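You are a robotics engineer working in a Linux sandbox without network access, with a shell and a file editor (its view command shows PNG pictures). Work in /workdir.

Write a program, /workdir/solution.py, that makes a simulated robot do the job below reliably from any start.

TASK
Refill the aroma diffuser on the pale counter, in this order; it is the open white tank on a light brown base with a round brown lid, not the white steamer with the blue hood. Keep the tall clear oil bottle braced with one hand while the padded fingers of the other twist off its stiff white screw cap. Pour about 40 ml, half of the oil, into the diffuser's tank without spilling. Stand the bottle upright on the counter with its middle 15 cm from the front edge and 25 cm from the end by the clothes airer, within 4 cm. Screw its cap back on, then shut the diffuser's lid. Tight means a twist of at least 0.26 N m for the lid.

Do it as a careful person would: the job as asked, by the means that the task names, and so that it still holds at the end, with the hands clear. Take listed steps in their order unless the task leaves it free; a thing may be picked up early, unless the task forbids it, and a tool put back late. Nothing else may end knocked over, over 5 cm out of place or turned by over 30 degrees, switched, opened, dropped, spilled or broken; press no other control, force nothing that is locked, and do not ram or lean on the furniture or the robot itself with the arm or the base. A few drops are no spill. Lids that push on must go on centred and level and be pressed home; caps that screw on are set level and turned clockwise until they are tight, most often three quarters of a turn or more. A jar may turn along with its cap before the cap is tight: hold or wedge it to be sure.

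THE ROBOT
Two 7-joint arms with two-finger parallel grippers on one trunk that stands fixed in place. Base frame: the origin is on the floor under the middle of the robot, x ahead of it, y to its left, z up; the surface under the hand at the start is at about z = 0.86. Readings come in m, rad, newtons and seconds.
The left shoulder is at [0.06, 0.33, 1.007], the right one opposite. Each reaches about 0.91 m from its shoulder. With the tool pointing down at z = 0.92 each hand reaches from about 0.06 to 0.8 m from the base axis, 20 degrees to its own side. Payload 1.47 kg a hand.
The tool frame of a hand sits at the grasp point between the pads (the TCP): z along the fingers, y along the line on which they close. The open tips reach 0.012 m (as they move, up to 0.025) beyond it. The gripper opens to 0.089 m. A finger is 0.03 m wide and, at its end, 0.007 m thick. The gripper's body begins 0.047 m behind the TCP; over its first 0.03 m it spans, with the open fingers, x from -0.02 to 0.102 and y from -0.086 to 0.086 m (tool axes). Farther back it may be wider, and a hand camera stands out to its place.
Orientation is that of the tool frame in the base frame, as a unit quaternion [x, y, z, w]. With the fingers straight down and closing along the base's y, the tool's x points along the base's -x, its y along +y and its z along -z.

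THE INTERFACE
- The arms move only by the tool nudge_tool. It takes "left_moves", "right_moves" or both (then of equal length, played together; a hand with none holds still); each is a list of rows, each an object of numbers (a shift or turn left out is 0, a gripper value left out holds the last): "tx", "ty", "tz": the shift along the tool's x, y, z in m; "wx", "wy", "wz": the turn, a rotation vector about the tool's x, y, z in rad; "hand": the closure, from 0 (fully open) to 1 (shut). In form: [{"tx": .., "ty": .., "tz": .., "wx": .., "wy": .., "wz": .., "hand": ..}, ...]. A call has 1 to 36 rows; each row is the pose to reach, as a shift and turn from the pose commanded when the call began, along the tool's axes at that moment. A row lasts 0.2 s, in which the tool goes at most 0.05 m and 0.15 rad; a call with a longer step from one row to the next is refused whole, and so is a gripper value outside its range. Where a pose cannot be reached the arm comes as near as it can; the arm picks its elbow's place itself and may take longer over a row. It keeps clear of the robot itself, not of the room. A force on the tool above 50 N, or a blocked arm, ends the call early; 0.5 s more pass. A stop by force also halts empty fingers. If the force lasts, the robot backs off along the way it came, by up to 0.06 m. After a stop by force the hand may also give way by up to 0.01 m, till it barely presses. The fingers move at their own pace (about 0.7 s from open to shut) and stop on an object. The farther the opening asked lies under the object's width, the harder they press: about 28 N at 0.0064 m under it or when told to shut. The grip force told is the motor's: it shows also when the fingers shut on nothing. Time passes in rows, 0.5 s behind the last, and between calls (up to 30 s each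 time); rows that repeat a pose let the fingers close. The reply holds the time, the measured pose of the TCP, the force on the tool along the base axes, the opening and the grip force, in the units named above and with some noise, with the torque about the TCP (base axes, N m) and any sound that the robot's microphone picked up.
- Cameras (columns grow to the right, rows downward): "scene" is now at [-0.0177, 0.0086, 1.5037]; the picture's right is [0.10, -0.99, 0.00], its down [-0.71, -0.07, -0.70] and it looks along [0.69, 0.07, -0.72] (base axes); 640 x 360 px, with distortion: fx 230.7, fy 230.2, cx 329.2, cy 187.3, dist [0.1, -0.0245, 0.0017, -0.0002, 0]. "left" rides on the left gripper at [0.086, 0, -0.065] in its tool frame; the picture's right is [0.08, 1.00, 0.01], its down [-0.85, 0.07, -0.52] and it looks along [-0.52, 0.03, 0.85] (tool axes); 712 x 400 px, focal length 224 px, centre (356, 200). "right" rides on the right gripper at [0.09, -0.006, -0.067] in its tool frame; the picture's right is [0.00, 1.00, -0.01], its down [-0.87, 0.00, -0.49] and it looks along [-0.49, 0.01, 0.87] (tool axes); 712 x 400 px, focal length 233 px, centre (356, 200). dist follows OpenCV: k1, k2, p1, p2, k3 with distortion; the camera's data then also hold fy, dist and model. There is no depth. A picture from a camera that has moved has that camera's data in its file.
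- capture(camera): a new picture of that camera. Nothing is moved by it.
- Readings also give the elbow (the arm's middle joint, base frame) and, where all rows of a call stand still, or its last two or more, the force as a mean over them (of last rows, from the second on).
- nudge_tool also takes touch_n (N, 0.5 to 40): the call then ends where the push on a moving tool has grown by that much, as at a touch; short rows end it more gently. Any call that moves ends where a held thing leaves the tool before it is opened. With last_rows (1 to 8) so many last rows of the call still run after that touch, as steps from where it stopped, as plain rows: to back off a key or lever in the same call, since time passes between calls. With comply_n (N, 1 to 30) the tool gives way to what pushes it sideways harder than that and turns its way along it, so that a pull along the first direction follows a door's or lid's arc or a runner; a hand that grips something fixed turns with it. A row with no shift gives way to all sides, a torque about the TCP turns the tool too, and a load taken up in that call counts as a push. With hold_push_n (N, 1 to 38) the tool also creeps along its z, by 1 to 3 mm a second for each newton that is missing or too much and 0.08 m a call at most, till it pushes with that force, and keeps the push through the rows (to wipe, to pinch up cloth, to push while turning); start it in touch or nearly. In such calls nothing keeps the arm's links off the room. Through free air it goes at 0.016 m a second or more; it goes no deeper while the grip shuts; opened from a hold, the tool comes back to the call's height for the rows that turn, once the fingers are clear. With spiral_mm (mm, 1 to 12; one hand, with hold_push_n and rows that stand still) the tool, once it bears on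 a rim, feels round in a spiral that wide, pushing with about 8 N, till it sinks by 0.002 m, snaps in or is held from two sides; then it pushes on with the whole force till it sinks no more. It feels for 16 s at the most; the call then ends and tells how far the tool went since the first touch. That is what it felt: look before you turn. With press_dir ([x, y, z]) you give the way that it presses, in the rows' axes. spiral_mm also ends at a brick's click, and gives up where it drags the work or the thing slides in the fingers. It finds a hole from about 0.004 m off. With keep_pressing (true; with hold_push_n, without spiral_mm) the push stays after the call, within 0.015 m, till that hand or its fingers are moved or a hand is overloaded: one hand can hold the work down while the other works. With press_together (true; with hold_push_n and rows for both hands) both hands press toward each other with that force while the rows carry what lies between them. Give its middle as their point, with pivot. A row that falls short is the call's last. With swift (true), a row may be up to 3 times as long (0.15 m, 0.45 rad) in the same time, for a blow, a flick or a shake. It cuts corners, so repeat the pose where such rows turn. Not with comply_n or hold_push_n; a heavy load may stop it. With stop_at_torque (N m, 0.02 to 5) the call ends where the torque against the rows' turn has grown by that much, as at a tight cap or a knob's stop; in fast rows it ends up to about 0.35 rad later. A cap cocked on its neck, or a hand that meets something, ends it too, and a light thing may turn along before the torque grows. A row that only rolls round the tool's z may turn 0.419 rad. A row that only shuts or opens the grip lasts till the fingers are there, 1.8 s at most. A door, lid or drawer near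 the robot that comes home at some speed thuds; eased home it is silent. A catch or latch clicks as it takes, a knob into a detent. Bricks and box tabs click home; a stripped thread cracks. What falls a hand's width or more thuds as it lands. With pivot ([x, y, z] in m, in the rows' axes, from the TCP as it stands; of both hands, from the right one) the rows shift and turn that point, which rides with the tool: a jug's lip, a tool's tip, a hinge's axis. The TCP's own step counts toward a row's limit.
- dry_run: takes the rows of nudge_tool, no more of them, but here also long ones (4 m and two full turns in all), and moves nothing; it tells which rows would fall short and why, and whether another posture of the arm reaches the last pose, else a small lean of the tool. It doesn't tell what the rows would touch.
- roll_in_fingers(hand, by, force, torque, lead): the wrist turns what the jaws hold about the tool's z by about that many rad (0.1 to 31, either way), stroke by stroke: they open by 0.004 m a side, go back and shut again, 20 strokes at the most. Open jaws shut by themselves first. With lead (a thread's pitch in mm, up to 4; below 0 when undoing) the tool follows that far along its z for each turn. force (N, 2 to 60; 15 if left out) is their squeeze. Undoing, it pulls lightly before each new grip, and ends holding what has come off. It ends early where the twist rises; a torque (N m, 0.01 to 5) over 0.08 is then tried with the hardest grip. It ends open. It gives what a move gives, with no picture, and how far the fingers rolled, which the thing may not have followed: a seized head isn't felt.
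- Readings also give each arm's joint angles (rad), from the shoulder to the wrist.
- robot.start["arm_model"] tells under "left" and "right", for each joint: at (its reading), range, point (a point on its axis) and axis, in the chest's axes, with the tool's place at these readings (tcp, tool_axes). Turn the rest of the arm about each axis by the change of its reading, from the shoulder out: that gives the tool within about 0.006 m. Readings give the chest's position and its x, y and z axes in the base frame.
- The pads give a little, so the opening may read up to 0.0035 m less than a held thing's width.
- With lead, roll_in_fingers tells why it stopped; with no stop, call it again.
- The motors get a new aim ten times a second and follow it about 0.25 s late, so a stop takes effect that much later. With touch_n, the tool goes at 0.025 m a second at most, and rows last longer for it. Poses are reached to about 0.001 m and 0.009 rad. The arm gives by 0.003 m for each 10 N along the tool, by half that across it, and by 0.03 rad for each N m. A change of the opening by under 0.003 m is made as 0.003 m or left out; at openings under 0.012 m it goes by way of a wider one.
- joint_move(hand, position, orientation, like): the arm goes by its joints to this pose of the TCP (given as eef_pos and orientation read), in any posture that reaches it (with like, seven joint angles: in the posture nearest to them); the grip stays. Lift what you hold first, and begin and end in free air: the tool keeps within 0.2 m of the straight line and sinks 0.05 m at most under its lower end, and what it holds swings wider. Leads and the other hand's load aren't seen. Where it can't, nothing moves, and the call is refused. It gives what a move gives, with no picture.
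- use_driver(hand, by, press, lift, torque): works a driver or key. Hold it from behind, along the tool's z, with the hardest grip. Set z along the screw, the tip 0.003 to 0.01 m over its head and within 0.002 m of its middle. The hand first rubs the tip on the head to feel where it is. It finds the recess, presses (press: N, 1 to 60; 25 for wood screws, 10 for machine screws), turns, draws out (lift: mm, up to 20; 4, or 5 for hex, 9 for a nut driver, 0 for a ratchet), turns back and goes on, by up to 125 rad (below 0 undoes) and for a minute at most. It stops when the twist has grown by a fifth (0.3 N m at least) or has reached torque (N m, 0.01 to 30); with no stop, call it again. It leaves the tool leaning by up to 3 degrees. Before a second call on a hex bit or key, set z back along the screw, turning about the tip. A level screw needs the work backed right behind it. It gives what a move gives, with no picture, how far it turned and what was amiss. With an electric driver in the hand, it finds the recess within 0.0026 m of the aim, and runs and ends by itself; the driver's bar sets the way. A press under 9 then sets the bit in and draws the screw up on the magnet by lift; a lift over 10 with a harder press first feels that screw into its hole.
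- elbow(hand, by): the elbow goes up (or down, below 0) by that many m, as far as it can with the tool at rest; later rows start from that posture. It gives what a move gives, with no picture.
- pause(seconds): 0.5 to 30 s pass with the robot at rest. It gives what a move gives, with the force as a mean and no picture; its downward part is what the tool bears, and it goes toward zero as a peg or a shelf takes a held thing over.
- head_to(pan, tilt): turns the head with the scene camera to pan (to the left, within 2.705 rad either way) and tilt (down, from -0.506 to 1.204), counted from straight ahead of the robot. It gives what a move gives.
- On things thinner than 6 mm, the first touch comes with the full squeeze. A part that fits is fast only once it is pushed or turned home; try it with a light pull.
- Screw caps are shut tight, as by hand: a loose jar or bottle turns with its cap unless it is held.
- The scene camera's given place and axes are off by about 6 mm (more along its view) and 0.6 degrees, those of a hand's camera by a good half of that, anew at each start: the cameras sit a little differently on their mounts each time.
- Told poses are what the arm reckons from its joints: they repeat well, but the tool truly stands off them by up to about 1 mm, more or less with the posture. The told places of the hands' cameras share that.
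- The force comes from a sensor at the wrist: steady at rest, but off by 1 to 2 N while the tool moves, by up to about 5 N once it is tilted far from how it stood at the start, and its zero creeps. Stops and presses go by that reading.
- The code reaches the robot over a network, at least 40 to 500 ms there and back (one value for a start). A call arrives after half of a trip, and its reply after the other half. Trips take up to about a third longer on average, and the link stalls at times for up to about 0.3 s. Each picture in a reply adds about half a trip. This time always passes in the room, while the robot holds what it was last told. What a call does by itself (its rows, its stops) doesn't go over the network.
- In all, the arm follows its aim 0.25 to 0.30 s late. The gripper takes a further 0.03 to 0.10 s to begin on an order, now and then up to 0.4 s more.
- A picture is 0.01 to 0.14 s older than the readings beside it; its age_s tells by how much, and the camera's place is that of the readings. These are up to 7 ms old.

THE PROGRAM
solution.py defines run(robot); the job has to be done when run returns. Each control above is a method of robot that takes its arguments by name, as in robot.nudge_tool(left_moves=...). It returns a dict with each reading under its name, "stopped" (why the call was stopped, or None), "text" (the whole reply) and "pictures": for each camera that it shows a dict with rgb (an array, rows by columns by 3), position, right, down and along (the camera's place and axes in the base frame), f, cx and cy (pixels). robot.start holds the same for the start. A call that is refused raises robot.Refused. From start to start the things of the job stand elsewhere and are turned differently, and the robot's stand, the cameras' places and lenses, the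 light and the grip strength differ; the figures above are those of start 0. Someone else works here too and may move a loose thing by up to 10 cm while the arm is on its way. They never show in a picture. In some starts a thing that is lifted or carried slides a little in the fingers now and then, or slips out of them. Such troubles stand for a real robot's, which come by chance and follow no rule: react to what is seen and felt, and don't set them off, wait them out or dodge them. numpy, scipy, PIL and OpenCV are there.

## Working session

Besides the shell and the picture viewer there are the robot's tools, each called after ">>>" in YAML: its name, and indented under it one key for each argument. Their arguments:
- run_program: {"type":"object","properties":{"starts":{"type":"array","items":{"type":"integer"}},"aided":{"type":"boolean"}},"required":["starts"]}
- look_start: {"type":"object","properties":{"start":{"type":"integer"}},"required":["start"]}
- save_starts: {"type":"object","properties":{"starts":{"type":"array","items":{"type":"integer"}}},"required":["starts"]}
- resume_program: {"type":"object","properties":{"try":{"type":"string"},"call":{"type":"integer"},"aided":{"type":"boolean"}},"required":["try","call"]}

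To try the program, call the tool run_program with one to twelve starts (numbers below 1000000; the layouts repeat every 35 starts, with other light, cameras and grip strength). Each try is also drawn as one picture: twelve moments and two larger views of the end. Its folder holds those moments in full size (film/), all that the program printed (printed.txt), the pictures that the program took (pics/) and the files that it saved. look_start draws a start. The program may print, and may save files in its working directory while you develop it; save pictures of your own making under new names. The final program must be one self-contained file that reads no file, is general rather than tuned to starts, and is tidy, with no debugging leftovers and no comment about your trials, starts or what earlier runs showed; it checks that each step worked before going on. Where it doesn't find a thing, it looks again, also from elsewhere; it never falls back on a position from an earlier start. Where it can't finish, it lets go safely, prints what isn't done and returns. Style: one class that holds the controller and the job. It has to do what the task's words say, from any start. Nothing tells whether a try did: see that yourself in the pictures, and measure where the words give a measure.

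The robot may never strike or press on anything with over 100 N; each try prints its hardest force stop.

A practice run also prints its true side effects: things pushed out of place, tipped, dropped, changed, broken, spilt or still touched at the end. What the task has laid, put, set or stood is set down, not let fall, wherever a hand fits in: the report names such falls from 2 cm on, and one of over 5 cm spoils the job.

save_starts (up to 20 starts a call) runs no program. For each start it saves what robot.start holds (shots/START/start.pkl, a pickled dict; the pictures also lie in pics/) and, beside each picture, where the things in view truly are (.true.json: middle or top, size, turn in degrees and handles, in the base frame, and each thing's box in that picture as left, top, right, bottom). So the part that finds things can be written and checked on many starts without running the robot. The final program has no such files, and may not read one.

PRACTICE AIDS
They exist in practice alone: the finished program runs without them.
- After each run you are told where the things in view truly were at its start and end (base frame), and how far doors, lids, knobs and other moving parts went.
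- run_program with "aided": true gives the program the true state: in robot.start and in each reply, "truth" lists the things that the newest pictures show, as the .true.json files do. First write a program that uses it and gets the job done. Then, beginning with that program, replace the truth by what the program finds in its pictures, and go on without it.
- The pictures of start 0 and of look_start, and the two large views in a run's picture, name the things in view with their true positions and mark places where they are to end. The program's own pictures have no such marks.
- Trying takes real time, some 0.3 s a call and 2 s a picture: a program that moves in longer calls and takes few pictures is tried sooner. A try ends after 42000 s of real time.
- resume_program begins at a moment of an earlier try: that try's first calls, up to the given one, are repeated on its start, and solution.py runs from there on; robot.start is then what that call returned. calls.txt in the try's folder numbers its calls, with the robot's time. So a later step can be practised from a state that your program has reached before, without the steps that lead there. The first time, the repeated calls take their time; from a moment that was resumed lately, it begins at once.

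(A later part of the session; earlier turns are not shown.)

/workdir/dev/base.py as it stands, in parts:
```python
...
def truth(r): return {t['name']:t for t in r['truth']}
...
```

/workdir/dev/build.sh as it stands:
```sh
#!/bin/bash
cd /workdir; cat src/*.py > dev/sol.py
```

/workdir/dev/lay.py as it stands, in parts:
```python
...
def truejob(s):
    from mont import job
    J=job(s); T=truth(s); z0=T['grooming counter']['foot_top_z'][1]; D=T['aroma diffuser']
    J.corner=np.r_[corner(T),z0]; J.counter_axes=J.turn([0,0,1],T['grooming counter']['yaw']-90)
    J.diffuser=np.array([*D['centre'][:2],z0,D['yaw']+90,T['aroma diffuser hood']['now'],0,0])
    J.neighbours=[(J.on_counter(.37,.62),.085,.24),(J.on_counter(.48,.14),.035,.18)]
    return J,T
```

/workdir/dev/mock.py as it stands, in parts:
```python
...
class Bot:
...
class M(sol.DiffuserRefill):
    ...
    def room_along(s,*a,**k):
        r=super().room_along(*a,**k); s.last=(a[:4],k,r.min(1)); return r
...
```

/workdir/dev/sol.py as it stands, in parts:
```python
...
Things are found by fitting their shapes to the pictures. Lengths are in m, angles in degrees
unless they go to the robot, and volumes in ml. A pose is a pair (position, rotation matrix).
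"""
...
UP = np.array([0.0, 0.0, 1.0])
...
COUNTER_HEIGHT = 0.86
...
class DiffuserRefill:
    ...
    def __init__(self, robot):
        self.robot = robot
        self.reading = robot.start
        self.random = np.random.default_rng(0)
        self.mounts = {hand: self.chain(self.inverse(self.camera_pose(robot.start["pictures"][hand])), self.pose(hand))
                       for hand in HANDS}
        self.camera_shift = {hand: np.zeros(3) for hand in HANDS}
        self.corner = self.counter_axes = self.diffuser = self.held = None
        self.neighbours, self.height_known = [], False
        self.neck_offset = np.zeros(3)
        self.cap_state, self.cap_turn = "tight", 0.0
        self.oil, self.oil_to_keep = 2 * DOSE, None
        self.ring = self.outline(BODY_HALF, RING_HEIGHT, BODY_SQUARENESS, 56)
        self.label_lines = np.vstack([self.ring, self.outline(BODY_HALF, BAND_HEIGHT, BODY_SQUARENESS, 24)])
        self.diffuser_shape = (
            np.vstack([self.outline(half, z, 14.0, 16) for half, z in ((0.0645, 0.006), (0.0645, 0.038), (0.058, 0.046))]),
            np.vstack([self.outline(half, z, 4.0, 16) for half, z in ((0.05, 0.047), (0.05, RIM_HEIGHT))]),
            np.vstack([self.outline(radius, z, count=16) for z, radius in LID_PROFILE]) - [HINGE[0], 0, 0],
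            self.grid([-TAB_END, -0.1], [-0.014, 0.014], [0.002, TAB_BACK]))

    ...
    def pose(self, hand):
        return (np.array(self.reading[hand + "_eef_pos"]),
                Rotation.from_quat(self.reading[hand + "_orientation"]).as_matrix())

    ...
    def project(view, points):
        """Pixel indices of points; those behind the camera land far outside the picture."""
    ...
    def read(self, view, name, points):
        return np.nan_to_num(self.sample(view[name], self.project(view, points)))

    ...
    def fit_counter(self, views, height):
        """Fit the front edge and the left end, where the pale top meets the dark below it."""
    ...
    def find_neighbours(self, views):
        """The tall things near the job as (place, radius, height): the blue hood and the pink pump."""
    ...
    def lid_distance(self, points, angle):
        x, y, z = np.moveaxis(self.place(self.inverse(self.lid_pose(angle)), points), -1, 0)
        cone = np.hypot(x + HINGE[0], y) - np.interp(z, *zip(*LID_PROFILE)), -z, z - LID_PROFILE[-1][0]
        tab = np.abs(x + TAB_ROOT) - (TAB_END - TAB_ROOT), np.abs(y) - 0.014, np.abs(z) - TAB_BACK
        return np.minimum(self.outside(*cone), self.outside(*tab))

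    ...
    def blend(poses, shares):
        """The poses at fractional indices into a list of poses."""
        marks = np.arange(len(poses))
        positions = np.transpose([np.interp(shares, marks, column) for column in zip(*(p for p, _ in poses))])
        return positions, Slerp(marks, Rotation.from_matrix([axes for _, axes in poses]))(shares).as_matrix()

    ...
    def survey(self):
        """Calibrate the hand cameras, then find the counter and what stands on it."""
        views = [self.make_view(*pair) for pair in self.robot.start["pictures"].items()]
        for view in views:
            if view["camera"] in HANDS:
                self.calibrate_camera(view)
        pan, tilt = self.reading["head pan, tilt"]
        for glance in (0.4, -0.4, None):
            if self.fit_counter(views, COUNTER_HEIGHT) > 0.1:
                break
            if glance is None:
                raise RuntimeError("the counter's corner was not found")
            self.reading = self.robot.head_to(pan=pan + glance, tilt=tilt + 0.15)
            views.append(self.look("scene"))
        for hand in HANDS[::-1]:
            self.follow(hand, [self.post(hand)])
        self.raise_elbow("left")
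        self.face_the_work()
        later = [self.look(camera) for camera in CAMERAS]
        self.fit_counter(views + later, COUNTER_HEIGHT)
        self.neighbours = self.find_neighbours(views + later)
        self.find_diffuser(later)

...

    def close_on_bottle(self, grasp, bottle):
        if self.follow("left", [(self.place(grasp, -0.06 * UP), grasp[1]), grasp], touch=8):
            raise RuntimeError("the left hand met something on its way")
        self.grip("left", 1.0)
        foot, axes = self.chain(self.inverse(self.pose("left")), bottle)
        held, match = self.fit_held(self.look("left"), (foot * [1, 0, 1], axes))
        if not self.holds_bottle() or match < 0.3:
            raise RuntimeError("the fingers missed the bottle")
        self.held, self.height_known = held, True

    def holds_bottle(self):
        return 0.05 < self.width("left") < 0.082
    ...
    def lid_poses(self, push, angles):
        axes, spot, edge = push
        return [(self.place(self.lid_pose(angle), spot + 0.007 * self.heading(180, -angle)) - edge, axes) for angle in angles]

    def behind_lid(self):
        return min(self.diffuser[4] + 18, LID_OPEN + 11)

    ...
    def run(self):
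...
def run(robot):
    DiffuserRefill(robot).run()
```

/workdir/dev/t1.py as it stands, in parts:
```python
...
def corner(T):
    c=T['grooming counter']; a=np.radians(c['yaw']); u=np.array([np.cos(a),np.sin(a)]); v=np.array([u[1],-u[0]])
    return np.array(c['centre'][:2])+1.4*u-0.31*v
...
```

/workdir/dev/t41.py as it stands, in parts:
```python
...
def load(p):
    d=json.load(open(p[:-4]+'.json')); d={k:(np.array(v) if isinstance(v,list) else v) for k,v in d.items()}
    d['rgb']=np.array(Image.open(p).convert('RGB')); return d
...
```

```bash
cd /workdir; python - <<'EOF'
import re
p='src/05_init.py'; s=open(p).read()
s=s.replace("self.neighbours, self.height_known = [], False","self.counter_views, self.neighbours, self.height_known = [], [], False"); open(p,'w').write(s)
p='src/50_take.py'; s=open(p).read()
s=s.replace("""        self.fit_counter(views + later, COUNTER_HEIGHT)
        self.neighbours = self.find_neighbours(views + later)
""","""        self.counter_views = views + later
        self.fit_counter(self.counter_views, COUNTER_HEIGHT)
        self.neighbours = self.find_neighbours(self.counter_views)
""")
s=s.replace("""    def close_on_bottle(self, grasp, bottle):
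""","""    def close_on_bottle(self, grasp, bottle):
        \"\"\"Grip the bottle. Its foot tells the counter's true height, at which the edges are then fitted anew.\"\"\"
""")
s=s.replace("""        self.held, self.height_known = held, True
""","""        self.held, self.height_known = held, True
        self.fit_counter(self.counter_views, self.corner[2])
""")
open(p,'w').write(s)
EOF
cd dev; ./build.sh; diff v037.py sol.py; cd ..; ls runs/037_start3176/pics/*.png | xargs -n1 basename | tr '\n' ' '; sed -n 75,107p runs/037_start3176/calls.txt | tr '\n' ';'
```

```text
92c92
<         self.neighbours, self.height_known = [], False
---
>         self.counter_views, self.neighbours, self.height_known = [], [], False
790,791c790,792
<         self.fit_counter(views + later, COUNTER_HEIGHT)
<         self.neighbours = self.find_neighbours(views + later)
---
>         self.counter_views = views + later
>         self.fit_counter(self.counter_views, COUNTER_HEIGHT)
>         self.neighbours = self.find_neighbours(self.counter_views)
920a922
>         """Grip the bottle. Its foot tells the counter's true height, at which the edges are then fitted anew."""
928a931
>         self.fit_counter(self.counter_views, self.corner[2])
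000_left.png 000_right.png 000_scene.png 007_scene.png 008_left.png 009_right.png 010_left.png 011_scene.png 012_right.png 014_left.png 017_left.png 019_left.png 023_left.png 035_left.png 039_left.png 040_left.png 042_scene.png 043_right.png 045_left.png 046_scene.png 047_right.png 049_left.png 050_scene.png 051_right.png 053_left.png 054_scene.png 055_right.png 062_left.png 065_left.png 066_left.png 074_left.png 107_scene.png 108_left.png 109_right.png 111_left.png 112_right.png 124_scene.png 125_left.png 126_right.png 127_left.png 128_scene.png 129_right.png 75 157.6 s nudge_tool;76 159.7 s nudge_tool;77 165.3 s nudge_tool;78 166.6 s nudge_tool;79 168.2 s nudge_tool;80 196.9 s roll_in_fingers;81 198.5 s nudge_tool;82 200.9 s nudge_tool;83 206.2 s nudge_tool;84 207.6 s nudge_tool;85 210.6 s nudge_tool;86 213.3 s nudge_tool;87 214.6 s elbow;88 214.8 s capture;89 215.1 s capture;90 215.4 s capture;91 221.9 s nudge_tool;92 222.1 s capture;93 222.4 s capture;94 224.5 s nudge_tool;95 226.2 s nudge_tool;96 232.2 s nudge_tool;97 238.4 s nudge_tool;98 243.1 s nudge_tool;99 247.9 s nudge_tool;100 251.4 s nudge_tool;101 253.2 s nudge_tool;102 253.4 s capture;103 253.7 s capture;104 254.1 s capture;105 254.9 s capture;106 255.2 s capture;107 255.5 s capture;
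```

View /workdir/runs/037_start3176/film.png

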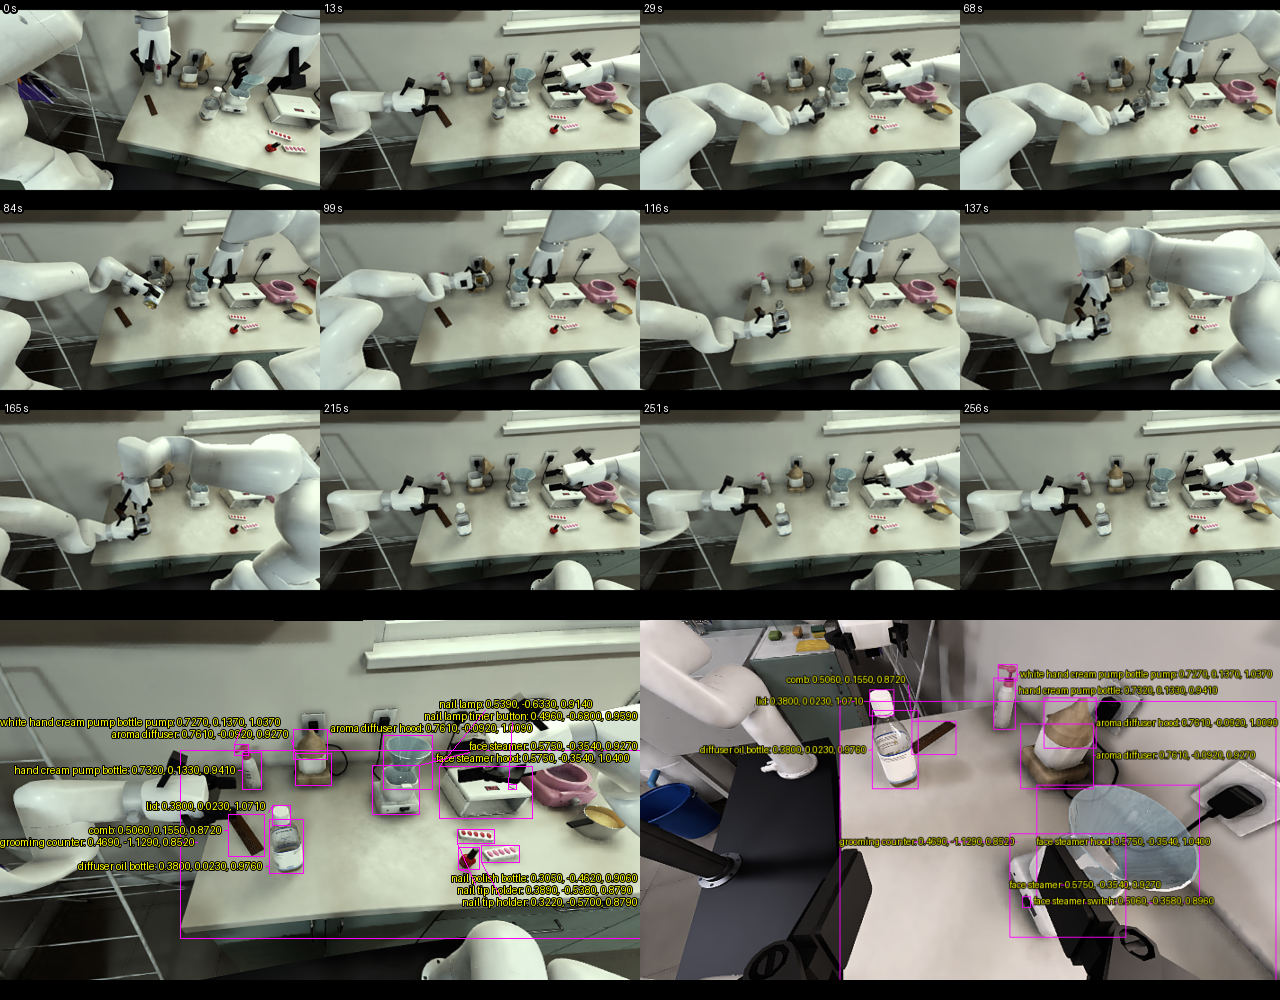

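```bash
cd /workdir; python - <<'EOF'
import sys,numpy as np,cv2
sys.path.insert(0,'dev')
from t41 import *
s=sol.DiffuserRefill
rows=[]
for names in (['007_scene','042_scene','107_scene','124_scene'],['009_right','109_right','112_right','126_right'],['008_left','053_left','108_left','125_left']):
    r=[]
    for n in names:
        v=load(f'runs/037_start3176/pics/{n}.png'); c=np.array([0.762,-0.086,0.96]); p=s.project(v,c)
        h=int(0.17*v['f']/((c-v['position'])@v['along']))
        im=cv2.getRectSubPix(v['rgb'][...,::-1].copy(),(2*h,2*h),tuple(map(float,p))); im=cv2.resize(im,(400,400),interpolation=cv2.INTER_CUBIC)
        cv2.putText(im,n,(5,20),0,.7,(0,0,255),2); cv2.drawMarker(im,(200,200),(0,255,0),0,10); r.append(im)
    rows.append(np.hstack(r))
cv2.imwrite('view/d.png',np.vstack(rows))
EOF
```

```text
(no output)
```

View /workdir/view/d.png

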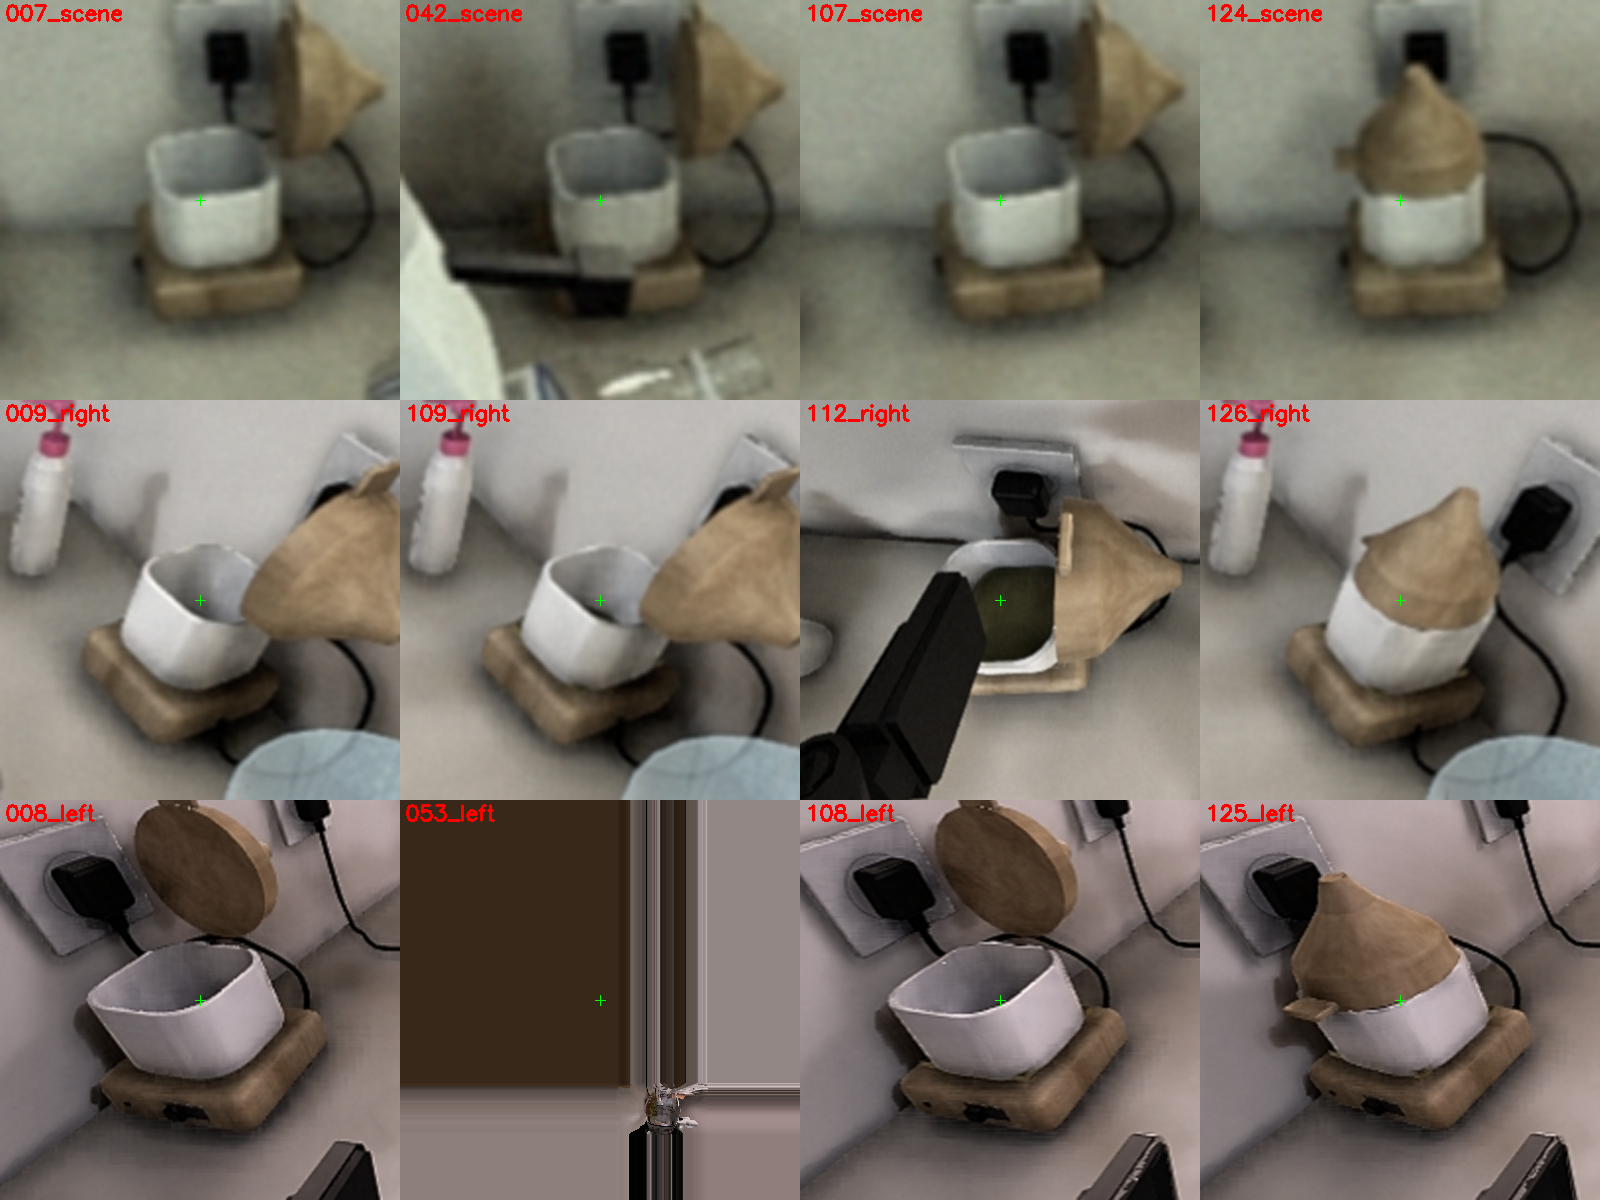

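```bash
cd /workdir; cat src/40_arm.py src/45_motion.py; cat dev/mall.sh dev/m3.sh
```

```text
    # ------------------------------------------------------------------ what the arms can reach

    def arm_frames(self, hand, joints):
        """Tool poses, joint points and joint axes for rows of joint angles."""
        model, chest = self.robot.start["arm_model"][hand], np.array(self.robot.start["chest position"])
        axes, shift, points, lines = np.tile(np.eye(3), (len(joints), 1, 1)), chest, [], []
        for point, axis, angles in zip(model["point"], self.unit(model["axis"]), (joints - model["at"]).T):
            points.append(axes @ point + shift)
            lines.append(axes @ axis)
            cross, angles = np.cross(np.eye(3), axis), angles[:, None, None]
            axes = axes @ (np.eye(3) + np.sin(angles) * cross + (1 - np.cos(angles)) * (cross @ cross))
            shift = points[-1] - axes @ point
        tool = axes @ model["tcp"] + shift, axes @ np.transpose(model["tool_axes"])
        return tool, np.stack(points, 1), np.stack(lines, 1)

    def trace_arm(self, hand, paths):
        """Follow paths (path, step) from the present posture: forearm points, and the reach to spare in m."""
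        low, high = np.transpose(self.robot.start["arm_model"][hand]["range"])
        joints = np.tile(self.reading[hand + "_joint angles"], (len(paths[0]), 1))
        traced, spare = [], []
        for position, axes in zip(paths[0].swapaxes(0, 1), paths[1].swapaxes(0, 1)):
            joints[:, 3] = np.maximum(joints[:, 3], STRAIGHT_ELBOW)
            for _ in range(4):
                tool, points, lines = self.arm_frames(hand, joints)
                error = np.c_[position - tool[0], 0.125 * np.cross(tool[1], axes, axis=1).sum(2)]
                rates = np.concatenate([np.cross(lines, tool[0][:, None] - points), 0.25 * lines], 2)
                step = (rates @ np.linalg.solve(rates.swapaxes(1, 2) @ rates + 2e-4 * np.eye(6), error[..., None]))[..., 0]
                joints = np.clip(joints + step / np.maximum(1, 3 * np.abs(step).max(1, keepdims=True)), low, high)
            forearm = np.linspace(points[:, 4], points[:, 3], 5, axis=1)
            traced.append(np.concatenate([forearm, forearm[:, :2] + 0.065 * lines[:, 5:6]], 1))
            stretch = np.linalg.norm(points[:, 4] - points[:, 0], axis=1)
            spare.append(np.min([0.2 * np.minimum(joints - low, high - joints).min(1), ARM_SPAN - stretch,
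                                 0.06 - 10 * np.linalg.norm(error, axis=1)], 0))
        return np.stack(traced, 1), np.stack(spare, 1)

    @staticmethod
    def outside(*gaps):
        """Distance from a solid, given those from its faces."""
        gaps = np.array(gaps)
        return np.linalg.norm(np.maximum(gaps, 0), axis=0) + np.minimum(gaps.max(0), 0)

    def lid_distance(self, points, angle):
        x, y, z = np.moveaxis(self.place(self.inverse(self.lid_pose(angle)), points), -1, 0)
        cone = np.hypot(x + HINGE[0], y) - np.interp(z, *zip(*LID_PROFILE)), -z, z - LID_PROFILE[-1][0]
        tab = np.abs(x + TAB_ROOT) - (TAB_END - TAB_ROOT), np.abs(y) - 0.014, np.abs(z) - TAB_BACK
        return np.minimum(self.outside(*cone), self.outside(*tab))

    def room_distance(self, points, things, lid=True):
        """Distance of points from the furniture, the diffuser and upright things (place, radius, height)."""
        depth, left, height = np.moveaxis((points - self.corner) @ self.counter_axes, -1, 0)
        gaps = [height, WALL_DEPTH - depth, self.outside(SHELF[0] - depth, -left - SHELF[1], SHELF[2] - height),
                self.outside(AIRER_GAP - left, -depth), np.linalg.norm(points[..., :2], axis=-1) - TRUNK_RADIUS]
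        gaps += [self.outside(np.linalg.norm((points - place)[..., :2], axis=-1) - radius, height - top)
                 for place, radius, top in things]
        local = self.place(self.inverse(self.diffuser_poses(self.diffuser)[0]), points)
        gaps += [self.outside(np.linalg.norm(local[..., :2], squareness, -1) - half, local[..., 2] - top)
                 for half, top, squareness in ((0.065, 0.046, 8), (0.051, RIM_HEIGHT, 4))]
        if lid:
            gaps.append(self.lid_distance(points, self.diffuser[4]))
        return np.min(gaps, 0)

    def room_along(self, hand, paths, balls, things, lid=True):
        """The room (path, step), in m, that paths leave to the arm and to balls on the tool."""
        forearm, spare = self.trace_arm(hand, paths)
        centres = np.concatenate([paths[0][:, :, None] + balls[:, :3] @ paths[1].swapaxes(2, 3), forearm], 2)
        radii = np.r_[balls[:, 3], FOREARM_RADII]
        over_clutter = (forearm[..., 2] - FOREARM_RADII).min(2) - self.corner[2] - CLUTTER_HEIGHT[hand]
        return np.min([(self.room_distance(centres, things, lid) - radii).min(2), over_clutter, spare], 0)

    def rate_paths(self, hand, paths, balls, things, lid=True, first=0):
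        """The least room along each path, from a step on."""
        return self.room_along(hand, paths, balls, things, lid)[:, first:].min(1)

    # ------------------------------------------------------------------ moving

    @staticmethod
    def angle_between(first, second):
        return np.degrees(Rotation.from_matrix(first.T @ second).magnitude())

    def is_at(self, hand, pose):
        position, axes = self.pose(hand)
        return np.linalg.norm(position - pose[0]) < 0.015 and self.angle_between(axes, pose[1]) < 5

    @staticmethod
    def blend(poses, shares):
        """The poses at fractional indices into a list of poses."""
        marks = np.arange(len(poses))
        positions = np.transpose([np.interp(shares, marks, column) for column in zip(*(p for p, _ in poses))])
        return positions, Slerp(marks, Rotation.from_matrix([axes for _, axes in poses]))(shares).as_matrix()

    def routes(self, hand, pose_lists, steps=5):
        """Paths (path, step) from where the hand is through each list of poses."""
        paths = [self.blend([self.pose(hand), *poses], np.arange(1, steps * len(poses) + 1) / steps) for poses in pose_lists]
        return tuple(np.array(part) for part in zip(*paths))

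    def follow(self, hand, poses, speed=0.18, spin=36.0, touch=None, rest=1):
        """Go through the poses, easing in and out. With a touch force, tells whether that ended the move."""
        poses = [self.pose(hand), *poses]
        times = np.cumsum([0] + [1e-4 + max(np.linalg.norm(b[0] - a[0]) / speed, self.angle_between(a[1], b[1]) / spin)
                                 for a, b in zip(poses, poses[1:])])
        marks = np.linspace(0, times[-1], int(times[-1] / (29 * ROW_TIME)) + 2)
        for begin, end in zip(marks, marks[1:]):
            count = int((end - begin) / ROW_TIME) + 3
            pace = np.minimum(np.minimum(np.arange(1, count + 1), np.arange(count, 0, -1)), 3)
            moments = begin + (end - begin) * np.cumsum([*pace] + [0] * rest) / pace.sum()
            shifts, turns = self.chain(self.inverse(self.pose(hand)),
                                       self.blend(poses, np.interp(moments, times, np.arange(len(poses)))))
            rows = [dict(zip(("tx", "ty", "tz", "wx", "wy", "wz"), row))
                    for row in np.c_[shifts, Rotation.from_matrix(turns).as_rotvec()].tolist()]
            self.reading = self.robot.nudge_tool(**{hand + "_moves": rows}, **({"touch_n": touch} if touch else {}))
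            if self.reading["stopped"]:
                if touch and "force on the tool changed" in self.reading["stopped"]:
                    return True
                raise RuntimeError(self.reading["stopped"])
        if not self.is_at(hand, poses[-1]):
            raise RuntimeError(f"the {hand} hand did not get where it should")
        return False

    def shift(self, hand, by, **options):
        position, axes = self.pose(hand)
        return self.follow(hand, [(position + by, axes)], **options)

    def grip(self, hand, closure):
        self.reading = self.robot.nudge_tool(**{hand + "_moves": [{"hand": closure}] * 2})
        return self.width(hand)

    def width(self, hand):
        return self.reading[hand + "_grip_width"]

    def pointing(self, azimuth, dip=0.0):
        """Tool axes with the fingers along this heading; the camera is on top, or below past a dip of 90."""
        return self.frame(self.heading(azimuth, dip), self.heading(azimuth, np.subtract(dip, 90)))

    def ways(self, hand, targets, rises=(0, 0.06, 0.12)):
        """Paths (path, step) to each of some pointing poses, the target of each path, and the cost of its detour.

        They swing round either way, may arch upward, and may point the fingers down while they swing.
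        """
        def aims(axes):
            return self.azimuth(axes[..., 1]) + 90, np.degrees(np.arctan2(-axes[..., 2, 2], axes[..., 2, 0]))

        start, axes = self.pose(hand)
        choice, long_way, rise, steep = self.grid(range(len(targets)), [0, 1], rises, [0, 1]).T[..., None]
        ends, end_axes = (np.array(part)[choice.astype(int)] for part in zip(*targets))
        (azimuth, dip), (end_azimuth, end_dip) = aims(axes), aims(end_axes)
        swing = self.wrap(end_azimuth - azimuth)
        swing -= long_way * np.copysign(360, swing)
        shares = np.arange(1, 13) / 12
        middle = np.minimum(4 * np.minimum(shares, 1 - shares), 1)
        dips = dip + (end_dip - dip) * shares
        positions = start + (ends - start) * shares[:, None] + (rise * middle)[..., None] * UP
        axes = self.pointing(azimuth + swing * np.clip(shares + steep * (shares - 0.5), 0, 1),
                             dips + steep * middle * (90 - dips))
        return (positions, axes), choice[:, 0].astype(int), (0.001 * steep + 2e-5 * np.abs(swing) + 0.02 * rise)[:, 0]

    def best_way(self, hand, targets):
        """A way with room to the first of some pointing poses that has room, and the least room on it."""
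        balls, things = OPEN_HAND_BALLS, list(self.neighbours)
        if self.held and hand == "left":
            balls = self.loaded_balls()
        elif self.held:
            things += self.bottle_columns()
        paths, choice, detour = self.ways(hand, targets)
        room = self.room_along(hand, paths, balls, things)
        cramped_start = max(-room[:, 0].max(), 0)
        room = np.min(room + cramped_start * np.linspace(1, 0, room.shape[1]), 1)
        best = np.argmax(np.minimum(room, 0.02) - 0.001 * choice - detour)
        return list(zip(paths[0][best], paths[1][best])), room[best]

    def travel(self, hand, targets, **options):
        """Take a hand to one of some pointing poses; an arm that lacks room takes a better posture first."""
        way, room = self.best_way(hand, targets)
        if room < -0.005:
            if hand == "left":
                self.raise_elbow(hand)
            else:
                self.unwind_right_arm()
            way, room = self.best_way(hand, targets)
        if room < -0.01:
            raise RuntimeError(f"the {hand} hand has no room to move")
        self.follow(hand, way, **options)

    def post(self, hand):
        """A hand's waiting pose, from which its camera overlooks the work."""
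        depth, along, height, dip = POSTS[hand]
        return self.on_counter(depth, along, height), self.pointing(USUAL_AZIMUTH[hand], dip)

    def withdraw(self, hand):
        """Open a hand, draw it back and take it to its post."""
        if self.width(hand) < 0.08:
            self.grip(hand, 0.0)
        if not self.is_at(hand, self.post(hand)):
            position, axes = self.pose(hand)
            if position[2] < self.corner[2] + 0.24:
                self.shift(hand, -DRAW_BACK[hand] * axes[:, 2], speed=0.06)
            self.travel(hand, [self.post(hand)])
            if hand == "left":
                self.raise_elbow(hand)

    def unwind_right_arm(self):
        """Take the right hand into free air and give the arm its usual posture there."""
        position, axes = self.on_counter(0.12, 0.6, 0.36), self.pointing(USUAL_AZIMUTH["right"], 40)
        way, room = self.best_way("right", [(position, axes)])
        if room > -0.01:
            self.follow("right", way)
            self.reading = self.robot.joint_move(hand="right", position=position.tolist(), like=list(RIGHT_POSTURE),
                                                 orientation=Rotation.from_matrix(axes).as_quat().tolist())

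    def raise_elbow(self, hand):
        self.reading = self.robot.elbow(hand=hand, by=0.3)

cd /workdir/dev; ./build.sh; (python mock.py $(seq 0 17) > /tmp/m1 2>&1 & python mock.py $(seq 18 34) > /tmp/m2 2>&1; wait); cat /tmp/m1 /tmp/m2 | grep -v "^Done\|^ *[~^]*$" | cut -c1-170 | tail -40
./build.sh; (L=1 python mock3.py 1 > /tmp/a; L=1 python mock3.py 3 >> /tmp/a) & (L=1 python mock3.py 2 > /tmp/b; L=1 python mock3.py 4 >> /tmp/b); wait; cat /tmp/a /tmp/b | grep -v "^{" | cut -c1-130 | head -${1:-12}; cat /tmp/a /tmp/b | grep "^{"
```

```bash
cd /workdir; cat dev/mock.py; cat dev/harness.py; cat runs/037_start3176/pics/112_right.json
```

```text
# kinematic mock: checks planning/motion logic with true places, no pictures
from mont import *; from lay import *; import time,sol,traceback
from scipy.spatial.transform import Rotation as Rot
np.set_printoptions(precision=2,suppress=True,linewidth=200); UP=np.array([0,0,1.])
class Bot:
    class Refused(Exception): pass
    def __init__(s,st): s.start=st; s.r={k:v for k,v in st.items() if k!='pictures'}; s.t=0; s.worst={}
    def nudge_tool(s,touch_n=None,**kw):
        (k,rows),=kw.items(); h=k.split('_')[0]; J=s.J; assert len(rows)<=36
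        A=np.array([[r.get(c,0) for c in('tx','ty','tz','wx','wy','wz')] for r in rows]); R=Rot.from_rotvec(np.vstack([[0,0,0],A[:,3:]]))
        assert np.linalg.norm(np.diff(np.vstack([[0,0,0],A[:,:3]]),axis=0),axis=1).max()<=.05 and (R[:-1].inv()*R[1:]).magnitude().max()<=(.15 if np.abs(A[:,:5]).max()>0 else .419)
        P=J.chain(J.pose(h),(A[:,:3],R[1:].as_matrix())); fa,sp=J.trace_arm(h,(P[0][None],P[1][None])); q=J.dbg[-1]
        room=J.rate_paths(h,(P[0][None],P[1][None]),J.loaded_balls()[np.r_[:13,14:19]] if h=='left' and J.held is not None else sol.HAND_BALLS,s.nb)[0]
        who=[f.name for f in traceback.extract_stack() if f.filename.endswith('sol.py')][:2][-1]
        s.worst[who]=min(s.worst.get(who,99),int(room*1e3))
        if room<-.002 and os.environ.get('V'): print('   ',who,h,int(room*1e3),J.why())
        (p,Rm),_,_=J.arm_frames(h,q); s.r=dict(s.r); s.r.update({h+'_eef_pos':p[0],h+'_orientation':Rot.from_matrix(Rm[0]).as_quat(),h+'_joint angles':q[0],'stopped':None})
        if 'hand' in rows[-1]: s.r[h+'_grip_width']=max(.089*(1-rows[-1]['hand']),.066 if h=='left' else .037)
        if touch_n and touch_n<=5 and who!='shut_lid': s.r['stopped']='the force on the tool changed'
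        s.t+=.2*len(rows)+.7; return s.r
    def elbow(s,hand,by):
        J=s.J; lo,hi=np.transpose(s.start['arm_model'][hand]['range']); P=J.pose(hand); P=(P[0][None,None],P[1][None,None])
        for _ in range(40):
            q=np.array(s.r[hand+'_joint angles'])[None]; tool,pt,ln=J.arm_frames(hand,q)
            n=np.linalg.svd(np.concatenate([np.cross(ln,tool[0][:,None]-pt),ln],2)[0].T)[2][-1]; g=np.cross(ln[0,:3],pt[0,3]-pt[0,:3])[:,2]@n[:3]
            q2=q[0]+n*np.clip(g*10,-.1,.1)
            if np.min([q2-lo,hi-q2])<.05: break
            s.r=J.reading=dict(s.r,**{hand+'_joint angles':q2}); J.trace_arm(hand,P); s.r[hand+'_joint angles']=J.dbg[-1][0]
        s.t+=2; return s.r
    def joint_move(s,hand,position,orientation,like):
        J=s.J; P=J.pose(hand); s.r=J.reading=dict(s.r,**{hand+'_joint angles':like}); J.trace_arm(hand,(np.tile(P[0],(1,6,1)),np.tile(P[1],(1,6,1,1)))); s.r[hand+'_joint angles']=J.dbg[-1][0]; J.log.append('JM'); return s.r
    def roll_in_fingers(s,**k): s.t+=30; return {**s.r,'stopped':'come off, rose to the torque','fingers rolled':4}
    def pause(s,seconds): s.t+=seconds; return s.r
class M(sol.DiffuserRefill):
    def look(s,c): return None
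    def arm_frames(s,h,q): s.qs.append(q); return super().arm_frames(h,q)
    def trace_arm(s,h,P):
        s.qs=[]; r=super().trace_arm(h,P); s.dbg=s.qs[3::4]; return r
    def gauge_oil(s,v): return None
    def diffuser_seems_moved(s): return False
    def inspect_lid(s):
        super().inspect_lid(); s.n=getattr(s,'n',0)+1; return s.n>1
    def check_bottle_place(s): pass
    def attempt(s,step): step()
    def room_along(s,*a,**k):
        r=super().room_along(*a,**k); s.last=(a[:4],k,r.min(1)); return r
    def rate_paths(s,*a,**k):
        r=super().rate_paths(*a,**k); s.last=(a,k,r)
        if os.environ.get('V') and len(r)>1 and r.max()<.01 and 'plan_pour' not in [f.name for f in traceback.extract_stack()]: print('  plan',a[0],len(r),int(r.max()*1e3),s.why())
        return r
    def why(s):
        (h,P,balls,things),k,r=s.last; i=r.argmax(); P=(P[0][i:i+1],P[1][i:i+1]); fa,sp=s.trace_arm(h,P); f=k.get('first',0)
        c=np.concatenate([P[0][:,:,None]+balls[:,:3]@P[1].swapaxes(2,3),fa],2)[0,f:]; d=s.room_distance(c,things,k.get('lid',True))-np.r_[balls[:,3],.048,.048,.052,.06,.075,.048,.048]
        if sp[0,f:].min()<d.min(): j=sp[0,f:].argmin(); return 'spare',int(j),len(c),s.dbg[f:][j][0]
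        j,b=np.unravel_index(d.argmin(),d.shape); return 'ball',int(b if b<len(balls) else b-len(balls)+100),int(j),(c[j,b]-s.corner)@s.counter_axes,s.dbg[f:][j][0]
    def survey(s):
        for h in('right','left'): s.follow(h,[s.post(h)])
        s.raise_elbow('left')
    def find_diffuser(s,*a,**k): return 0
    def find_bottle(s,*a,**k): return s.bot
    def fit_held(s,v,g): return g,1
    def plan_pour(s):
        r=super().plan_pour(); s.log.append(('pour',int(r[1]*1e3),(r[0][0]*[1,1,1e3,1e3,1e3,1e2,1e2,1e2]).round().astype(int).tolist())); return r
    def plan_lid(s):
        r=super().plan_lid(); s.log.append((r[1],int(r[0]*1e3),int(s.wrap(s.azimuth(r[2][0][:,1])+90-s.diffuser[3])),int(np.degrees(np.arcsin(-r[2][0][2,2]))),'S'*int(r[2][1][1]!=0))); return r
    def grip(s,h,c):
        if h=='right' and s.held is None and len(s.neighbours)==2:
            if c: s.g=s.pose(h)
            else: p,R=s.pose(h); d=(p-s.g[0])*[1,1,0]; a=s.azimuth(R[:,0])-s.azimuth(s.g[1][:,0]); s.bot=(s.bot[0]+d,s.bot[1]+a); s.log.append(('reset',(d[:2]*100).round().tolist(),int(s.wrap(a))))
        return super().grip(h,c)
if __name__=='__main__':
  for n in [int(a) for a in sys.argv[1:]] or range(35):
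    if not truth(n): continue
    K,T=truejob(n); b=Bot(K.robot.start); J=b.J=M(b); J.log=[]; b.nb=list(K.neighbours)
    for k in('corner','counter_axes','diffuser','neighbours'): setattr(J,k,getattr(K,k))
    J.bot=np.array(T['diffuser oil bottle']['centre'])-[0,0,.1065],T['diffuser oil bottle']['yaw']
    try: J.run()
    except RuntimeError as e: J.log.append(str(e))
    print(n,int(b.t),list(b.worst.values()),str(J.log).replace(' ',''))


# ======================= dev harness
import pickle, traceback, time, os
np.set_printoptions(precision=3, suppress=True, linewidth=220)
LOG = open("log.txt", "w")
def log(*a): print(*a, file=LOG, flush=True)
def mm(v): return (np.asarray(v) * 1e3).round(1).tolist()

class Proxy:
    def __init__(s, robot, start):
        s._r, s.start, s.Refused, s.n, s.t, s.truth = robot, start, robot.Refused, 0, 0.0, {}
        s.note(robot.start)
    def note(s, r):
        s.t = r.get("time_s", s.t)
        for t in r.get("truth") or []: s.truth[t["name"]] = dict(t, call=s.n)
    def __getattr__(s, name):
        def call(**k):
            r = getattr(s._r, name)(**k); s.n += 1; s.note(r)
            who = [f.name for f in traceback.extract_stack() if f.name not in ("call", "wrapped", "run", "<module>", "<listcomp>", "follow", "look", "attempt", "<genexpr>") and f.filename == call.__code__.co_filename]
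            short = {a: (len(v) if a.endswith("moves") else v) for a, v in k.items()}
            extra = [l for l in r.get("text", "").split("\n") if any(w in l for w in ("heard", "leant", "short", "left the", "rolled", "slid"))]
            hand = k.get("hand") or ("left" if "left_moves" in k else "right" if "right_moves" in k else None)
            st = ""
            if hand: st = "p%s w%.1f F%s" % (np.array(r[hand + "_eef_pos"]), r[hand + "_grip_width"] * 1e3, np.round(r[hand + "_wrist_force"], 1))
            log("#%d t%.1f %s %s %s %s %s %s" % (s.n, s.t, "/".join(dict.fromkeys(who)), name, list(short.values()), st, r.get("stopped") or "", extra or ""))
            return r
        return call

class Dev(DiffuserRefill):
    shots = 0
    def state(s): return {k: v for k, v in s.__dict__.items() if k not in ("robot", "dbg", "hollow", "ring", "label_lines", "diffuser_shape")}
    def look(s, camera):
        r = s.robot.capture(camera=camera); Dev.shots += 1
        who = [f.name for f in traceback.extract_stack() if f.name not in ("look", "<listcomp>")][-1]
        rd = {k: v for k, v in s.reading.items() if k not in ("pictures", "arm_model")}
        pickle.dump(dict(pictures={camera: r["pictures"][camera]}, truth=dict(s.robot.truth), call=s.robot.n, state=dict(s.state(), reading=rd)), open("c%02d_%s_%s.pkl" % (Dev.shots, camera, who), "wb"))
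        log("   shot", Dev.shots)
        return s.make_view(camera, r["pictures"][camera])
    def arm_frames(s, hand, joints):
        s.dbg = joints; return super().arm_frames(hand, joints)
    def follow(s, hand, poses, *a, **k):
        s.trace_arm(hand, s.routes(hand, [poses], 6)); q = s.dbg[0]
        try: return super().follow(hand, poses, *a, **k)
        finally:
            real = np.array(s.reading[hand + "_joint angles"])
            if np.abs(real - q).max() > 0.06: log("   joints", real.round(2), "predicted", q.round(2))
    def spot_bottle(s, views):
        r = super().spot_bottle(views); log("   spot", r[0], "%.2f" % r[1]); return r
    def fit_bottle(s, *a):
        r = super().fit_bottle(*a); t = s.robot.truth.get("diffuser oil bottle")
        log("   bottle", r[0], "yaw %.1f match %.2f" % r[1:], *(("err", mm(r[0] + [0, 0, .1065] - t["centre"]), round(s.wrap(r[1] - t["yaw"], 90), 1), "age", s.robot.n - t["call"]) if t else ()))
        if CFG.get("TRUE") and t and t["call"] > s.robot.n - 3 and (np.linalg.norm(r[0] + [0, 0, .1065] - t["centre"]) > .02 or r[2] <= .1):
            log("   OVERRIDE"); return np.array(t["centre"]) - [0, 0, .1065], t["yaw"], 1.0
        return r
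    def fit_held(s, view, guess):
        r = super().fit_held(view, guess); t = s.robot.truth.get("diffuser oil bottle"); b = s.chain(view["tool"], r[0])
        log("   held", mm(s.place(r[0], GRASP_HEIGHT * UP)), r[0][1][:, 2], "match %.2f" % r[1], *(("err(tool)", mm((s.place(b, .1065 * UP) - t["centre"]) @ view["tool"][1]), "age", s.robot.n - t["call"]) if t else ()))
        return r
    def find_diffuser(s, *a, **k):
        r = super().find_diffuser(*a, **k); t = s.robot.truth.get("aroma diffuser"); h = s.robot.truth.get("aroma diffuser hood"); d = s.diffuser
        log("   diffuser", d, *(("err", mm(d[:3] + [0, 0, .0575] - t["centre"]), round(s.wrap(d[3] - 90 - t["yaw"]), 1), "lid", h and h["now"], "age", s.robot.n - t["call"]) if t else ()))
        return r
    def gauge_oil(s, view):
        r = super().gauge_oil(view); log("   gauge", r); return None if CFG.get("DRY") else r
    def spot_cap(s, view):
        r = super().spot_cap(view); t = s.robot.truth.get("lid") or {}; log("   cap", *r, [t.get(k) for k in ("centre", "yaw", "tilt")]); return r
    def fit_cap(s, *a):
        r = super().fit_cap(*a)
        if traceback.extract_stack()[-2].name != "spot_cap": log("   fitcap", *r)
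        return r
    def closed_end(s, *a):
        r = super().closed_end(*a); log("   end", r); return r
    def diffuser_seems_moved(s):
        r = super().diffuser_seems_moved()
        if r: log("   ALARM")
        return r
    def plan_pour(s):
        r = super().plan_pour(); log("   pour plan", r); return r
    def plan_lid(s):
        r = super().plan_lid(); log("   lid plan", r[:2], r[2][0][:, 2], r[2][1]); return r
    def tip(s, plan, tilt, *a, **k):
        log("   tip", np.degrees(np.arccos(tilt[1][2, 2])))
        if CFG.get("DRY"): s.oil = s.oil_to_keep; return
        t = s.robot.t; super().tip(plan, tilt, *a, **k); log("   tipped", "%.1f" % (s.robot.t - t))

def phase(name):
    def wrapped(s, *a, **k):
        if CFG.get("FROM") and not getattr(Dev, "live", False):
            if name != CFG["FROM"]: return
            Dev.live = True
        if name == CFG.get("STOP"): raise SystemError("stop")
        pickle.dump((s.state(), s.robot.n), open("state_%s.pkl" % name, "wb")); log("==", name, "after call", s.robot.n, "cpu %.0f" % time.process_time())
        try: return getattr(DiffuserRefill, name)(s, *a, **k)
        except (RuntimeError, s.robot.Refused) as e: log("TROUBLE", name, str(e)[:150]); raise
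    setattr(Dev, name, wrapped)
for _n in ("survey", "take_bottle", "unscrew_cap", "pour_oil", "stand_bottle", "screw_cap_on", "shut_lid", "check_bottle_place"): phase(_n)

def run(robot):
    old = "/workdir/runs/%s/" % CFG.get("TRY")
    start = pickle.load(open(old + "start.pkl", "rb")) if CFG.get("FROM") else robot.start
    pickle.dump(start, open("start.pkl", "wb"))
    J = Dev(Proxy(robot, start))
    if CFG.get("FROM"):
        state, J.robot.n = pickle.load(open(old + "state_%s.pkl" % CFG["FROM"], "rb")); J.__dict__.update(state)
    try: exec(open("/workdir/dev/" + CFG["EXP"]).read(), dict(globals(), J=J)) if CFG.get("EXP") else J.run()
    except Exception as e:
        log(traceback.format_exc()); print("FAILED", repr(e)[:200])
    print("calls", J.robot.n, "t", J.robot.t)
{"position": [0.6931, -0.1969, 1.294], "right": [0.0079, -0.9996, 0.0293], "down": [-0.8771, -0.021, -0.4797], "along": [0.4801, -0.0219, -0.8769], "f": 239.9, "cx": 356.0, "cy": 200.0, "age_s": 0.041}
```

```bash
cd /workdir/dev; cat > t43.py <<'EOF'
from mock import *
FING=np.array([(x,0,z,0.008) for x in(-.007,.007) for z in(0.017,0.005,-0.01,-0.025)])
class N(M):
    def plan_lid(s):
        r=super().plan_lid(); room,hand,push,way=r
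        arc=s.lid_poses(push,np.linspace(s.behind_lid(),8,14)); end=s.lid_poses(push,[-2])[0]
        def clear(poses):
            P=s.blend([end,*poses],np.linspace(0.5,len(poses),8*len(poses)))
            out=[]
            for balls in(sol.SHUT_HAND_BALLS,FING):
                c=P[0][:,None]+balls[:,:3]@P[1].swapaxes(1,2); out.append(int(1e3*(s.lid_distance(c,0)-balls[:,3]).min()))
            full=s.blend([s.pose(hand),*way,*arc,end,*poses],np.arange(1,len(way)+len(arc)+len(poses)+1.1,.5))
            rm=s.room_along(hand,(full[0][None],full[1][None]),sol.HAND_BALLS,s.neighbours,lid=False)[0]
            return out+[int(1e3*rm[-2*len(poses):].min())]
        old=[(p+.015*UP,a) for p,a in arc[::-1]]+way[-1:]
        res=[clear(old)]
        for up in(.05,.08): res.append(clear([(end[0]+up*UP,end[1])]+way[-1:]))
        s.log=[s.log[-1],res]
        return r
for n in [int(a) for a in sys.argv[1:]]:
    if not truth(n): continue
    K,T=truejob(n); b=Bot(K.robot.start); J=b.J=N(b); J.log=[]; b.nb=list(K.neighbours); J.fit_counter=lambda *a:1
    for k in('corner','counter_axes','diffuser','neighbours'): setattr(J,k,getattr(K,k))
    J.bot=np.array(T['diffuser oil bottle']['centre'])-[0,0,.1065],T['diffuser oil bottle']['yaw']
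    try: J.run()
    except RuntimeError as e: J.log.append(str(e))
    print(n,str(J.log).replace(' ',''))
EOF
(python t43.py $(seq 0 17) > /tmp/m1 2>&1 & python t43.py $(seq 18 34) > /tmp/m2 2>&1; wait); cat /tmp/m1 /tmp/m2 | grep -v "^Done" | cut -c1-170
```

```text
0 [('right',26,90,20,''),[[16,12,34],[22,16,35],[34,30,39]]]
1 [('left',31,-42,50,''),[[58,13,39],[60,19,41],[62,31,41]]]
2 [('left',24,-82,10,''),[[19,11,25],[25,17,25],[37,29,28]]]
4 [('left',27,90,70,''),[[12,13,20],[15,14,43],[23,30,20]]]
5 [('left',27,-74,29,''),[[35,13,28],[40,18,31],[47,30,31]]]
6 [('left',18,90,50,''),[[21,13,28],[23,15,31],[27,31,31]]]
7 [('right',9,-90,70,''),[[12,13,9],[15,14,9],[23,30,9]]]
8 [('right',15,-90,40,''),[[21,13,16],[27,16,15],[30,31,15]]]
9 [('right',27,90,50,''),[[21,13,27],[23,19,27],[27,31,20]]]
10 [('right',34,90,59,''),[[16,13,29],[18,15,27],[25,31,17]]]
11 [('right',27,-98,59,''),[[11,13,31],[13,14,30],[21,31,31]]]
12 [('left',28,-82,20,''),[[24,12,47],[30,17,54],[41,30,59]]]
13 [('right',24,66,39,''),[[42,13,42],[48,19,45],[50,31,45]]]
14 [('right',45,90,50,''),[[21,13,48],[23,15,49],[27,31,55]]]
15 [('right',27,90,59,''),[[16,13,27],[18,15,27],[25,31,27]]]
16 [('left',20,-66,29,''),[[41,13,27],[47,19,27],[54,30,27]]]
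17 [('right',31,74,29,''),[[35,13,36],[40,18,45],[47,30,50]]]
18 [('right',27,-90,50,''),[[21,13,34],[23,15,30],[27,31,21]]]
19 [('right',20,82,40,''),[[28,13,28],[34,17,33],[37,31,44]]]
20 [('right',28,90,70,''),[[12,13,22],[15,14,21],[23,30,11]]]
21 [('right',30,-90,50,''),[[21,13,30],[23,15,29],[27,31,29]]]
22 [('left',31,-90,40,'S'),[[56,10,34],[59,20,34],[66,26,34]]]
24 [('left',25,-98,50,''),[[14,13,34],[16,15,34],[21,31,34]]]
26 [('right',32,90,29,''),[[20,13,40],[25,16,58],[33,31,58]]]
27 [('left',14,-82,40,''),[[28,13,14],[34,17,14],[37,31,14]]]
28 [('right',45,90,50,''),[[21,13,45],[23,15,51],[27,31,51]]]
29 [('right',31,-90,40,''),[[21,13,32],[27,16,31],[30,31,31]]]
30 [('right',9,-34,59,''),[[55,10,10],[57,16,10],[60,28,10]]]
31 [('right',37,90,50,''),[[21,13,38],[23,15,41],[27,31,47]]]
32 [('left',28,-90,20,''),[[16,12,30],[22,16,33],[34,30,40]]]
33 [('left',42,90,50,''),[[21,13,49],[23,15,-70],[27,31,-48]]]
34 [('left',20,90,50,'S'),[[66,11,23],[67,21,19],[71,32,11]]]
```

```bash
cd /workdir/dev; sed -i 's/^    def gauge_oil(s,v): return None/    def gauge_oil(s,v): return None\n    def fit_counter(s,*a): return 1/' mock.py; ./build.sh; cp sol.py ../solution.py; cp sol.py v038.py; cd ..; python -m py_compile solution.py && echo ok; awk 'length>130' solution.py | wc -l
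```

```text
ok
0
```

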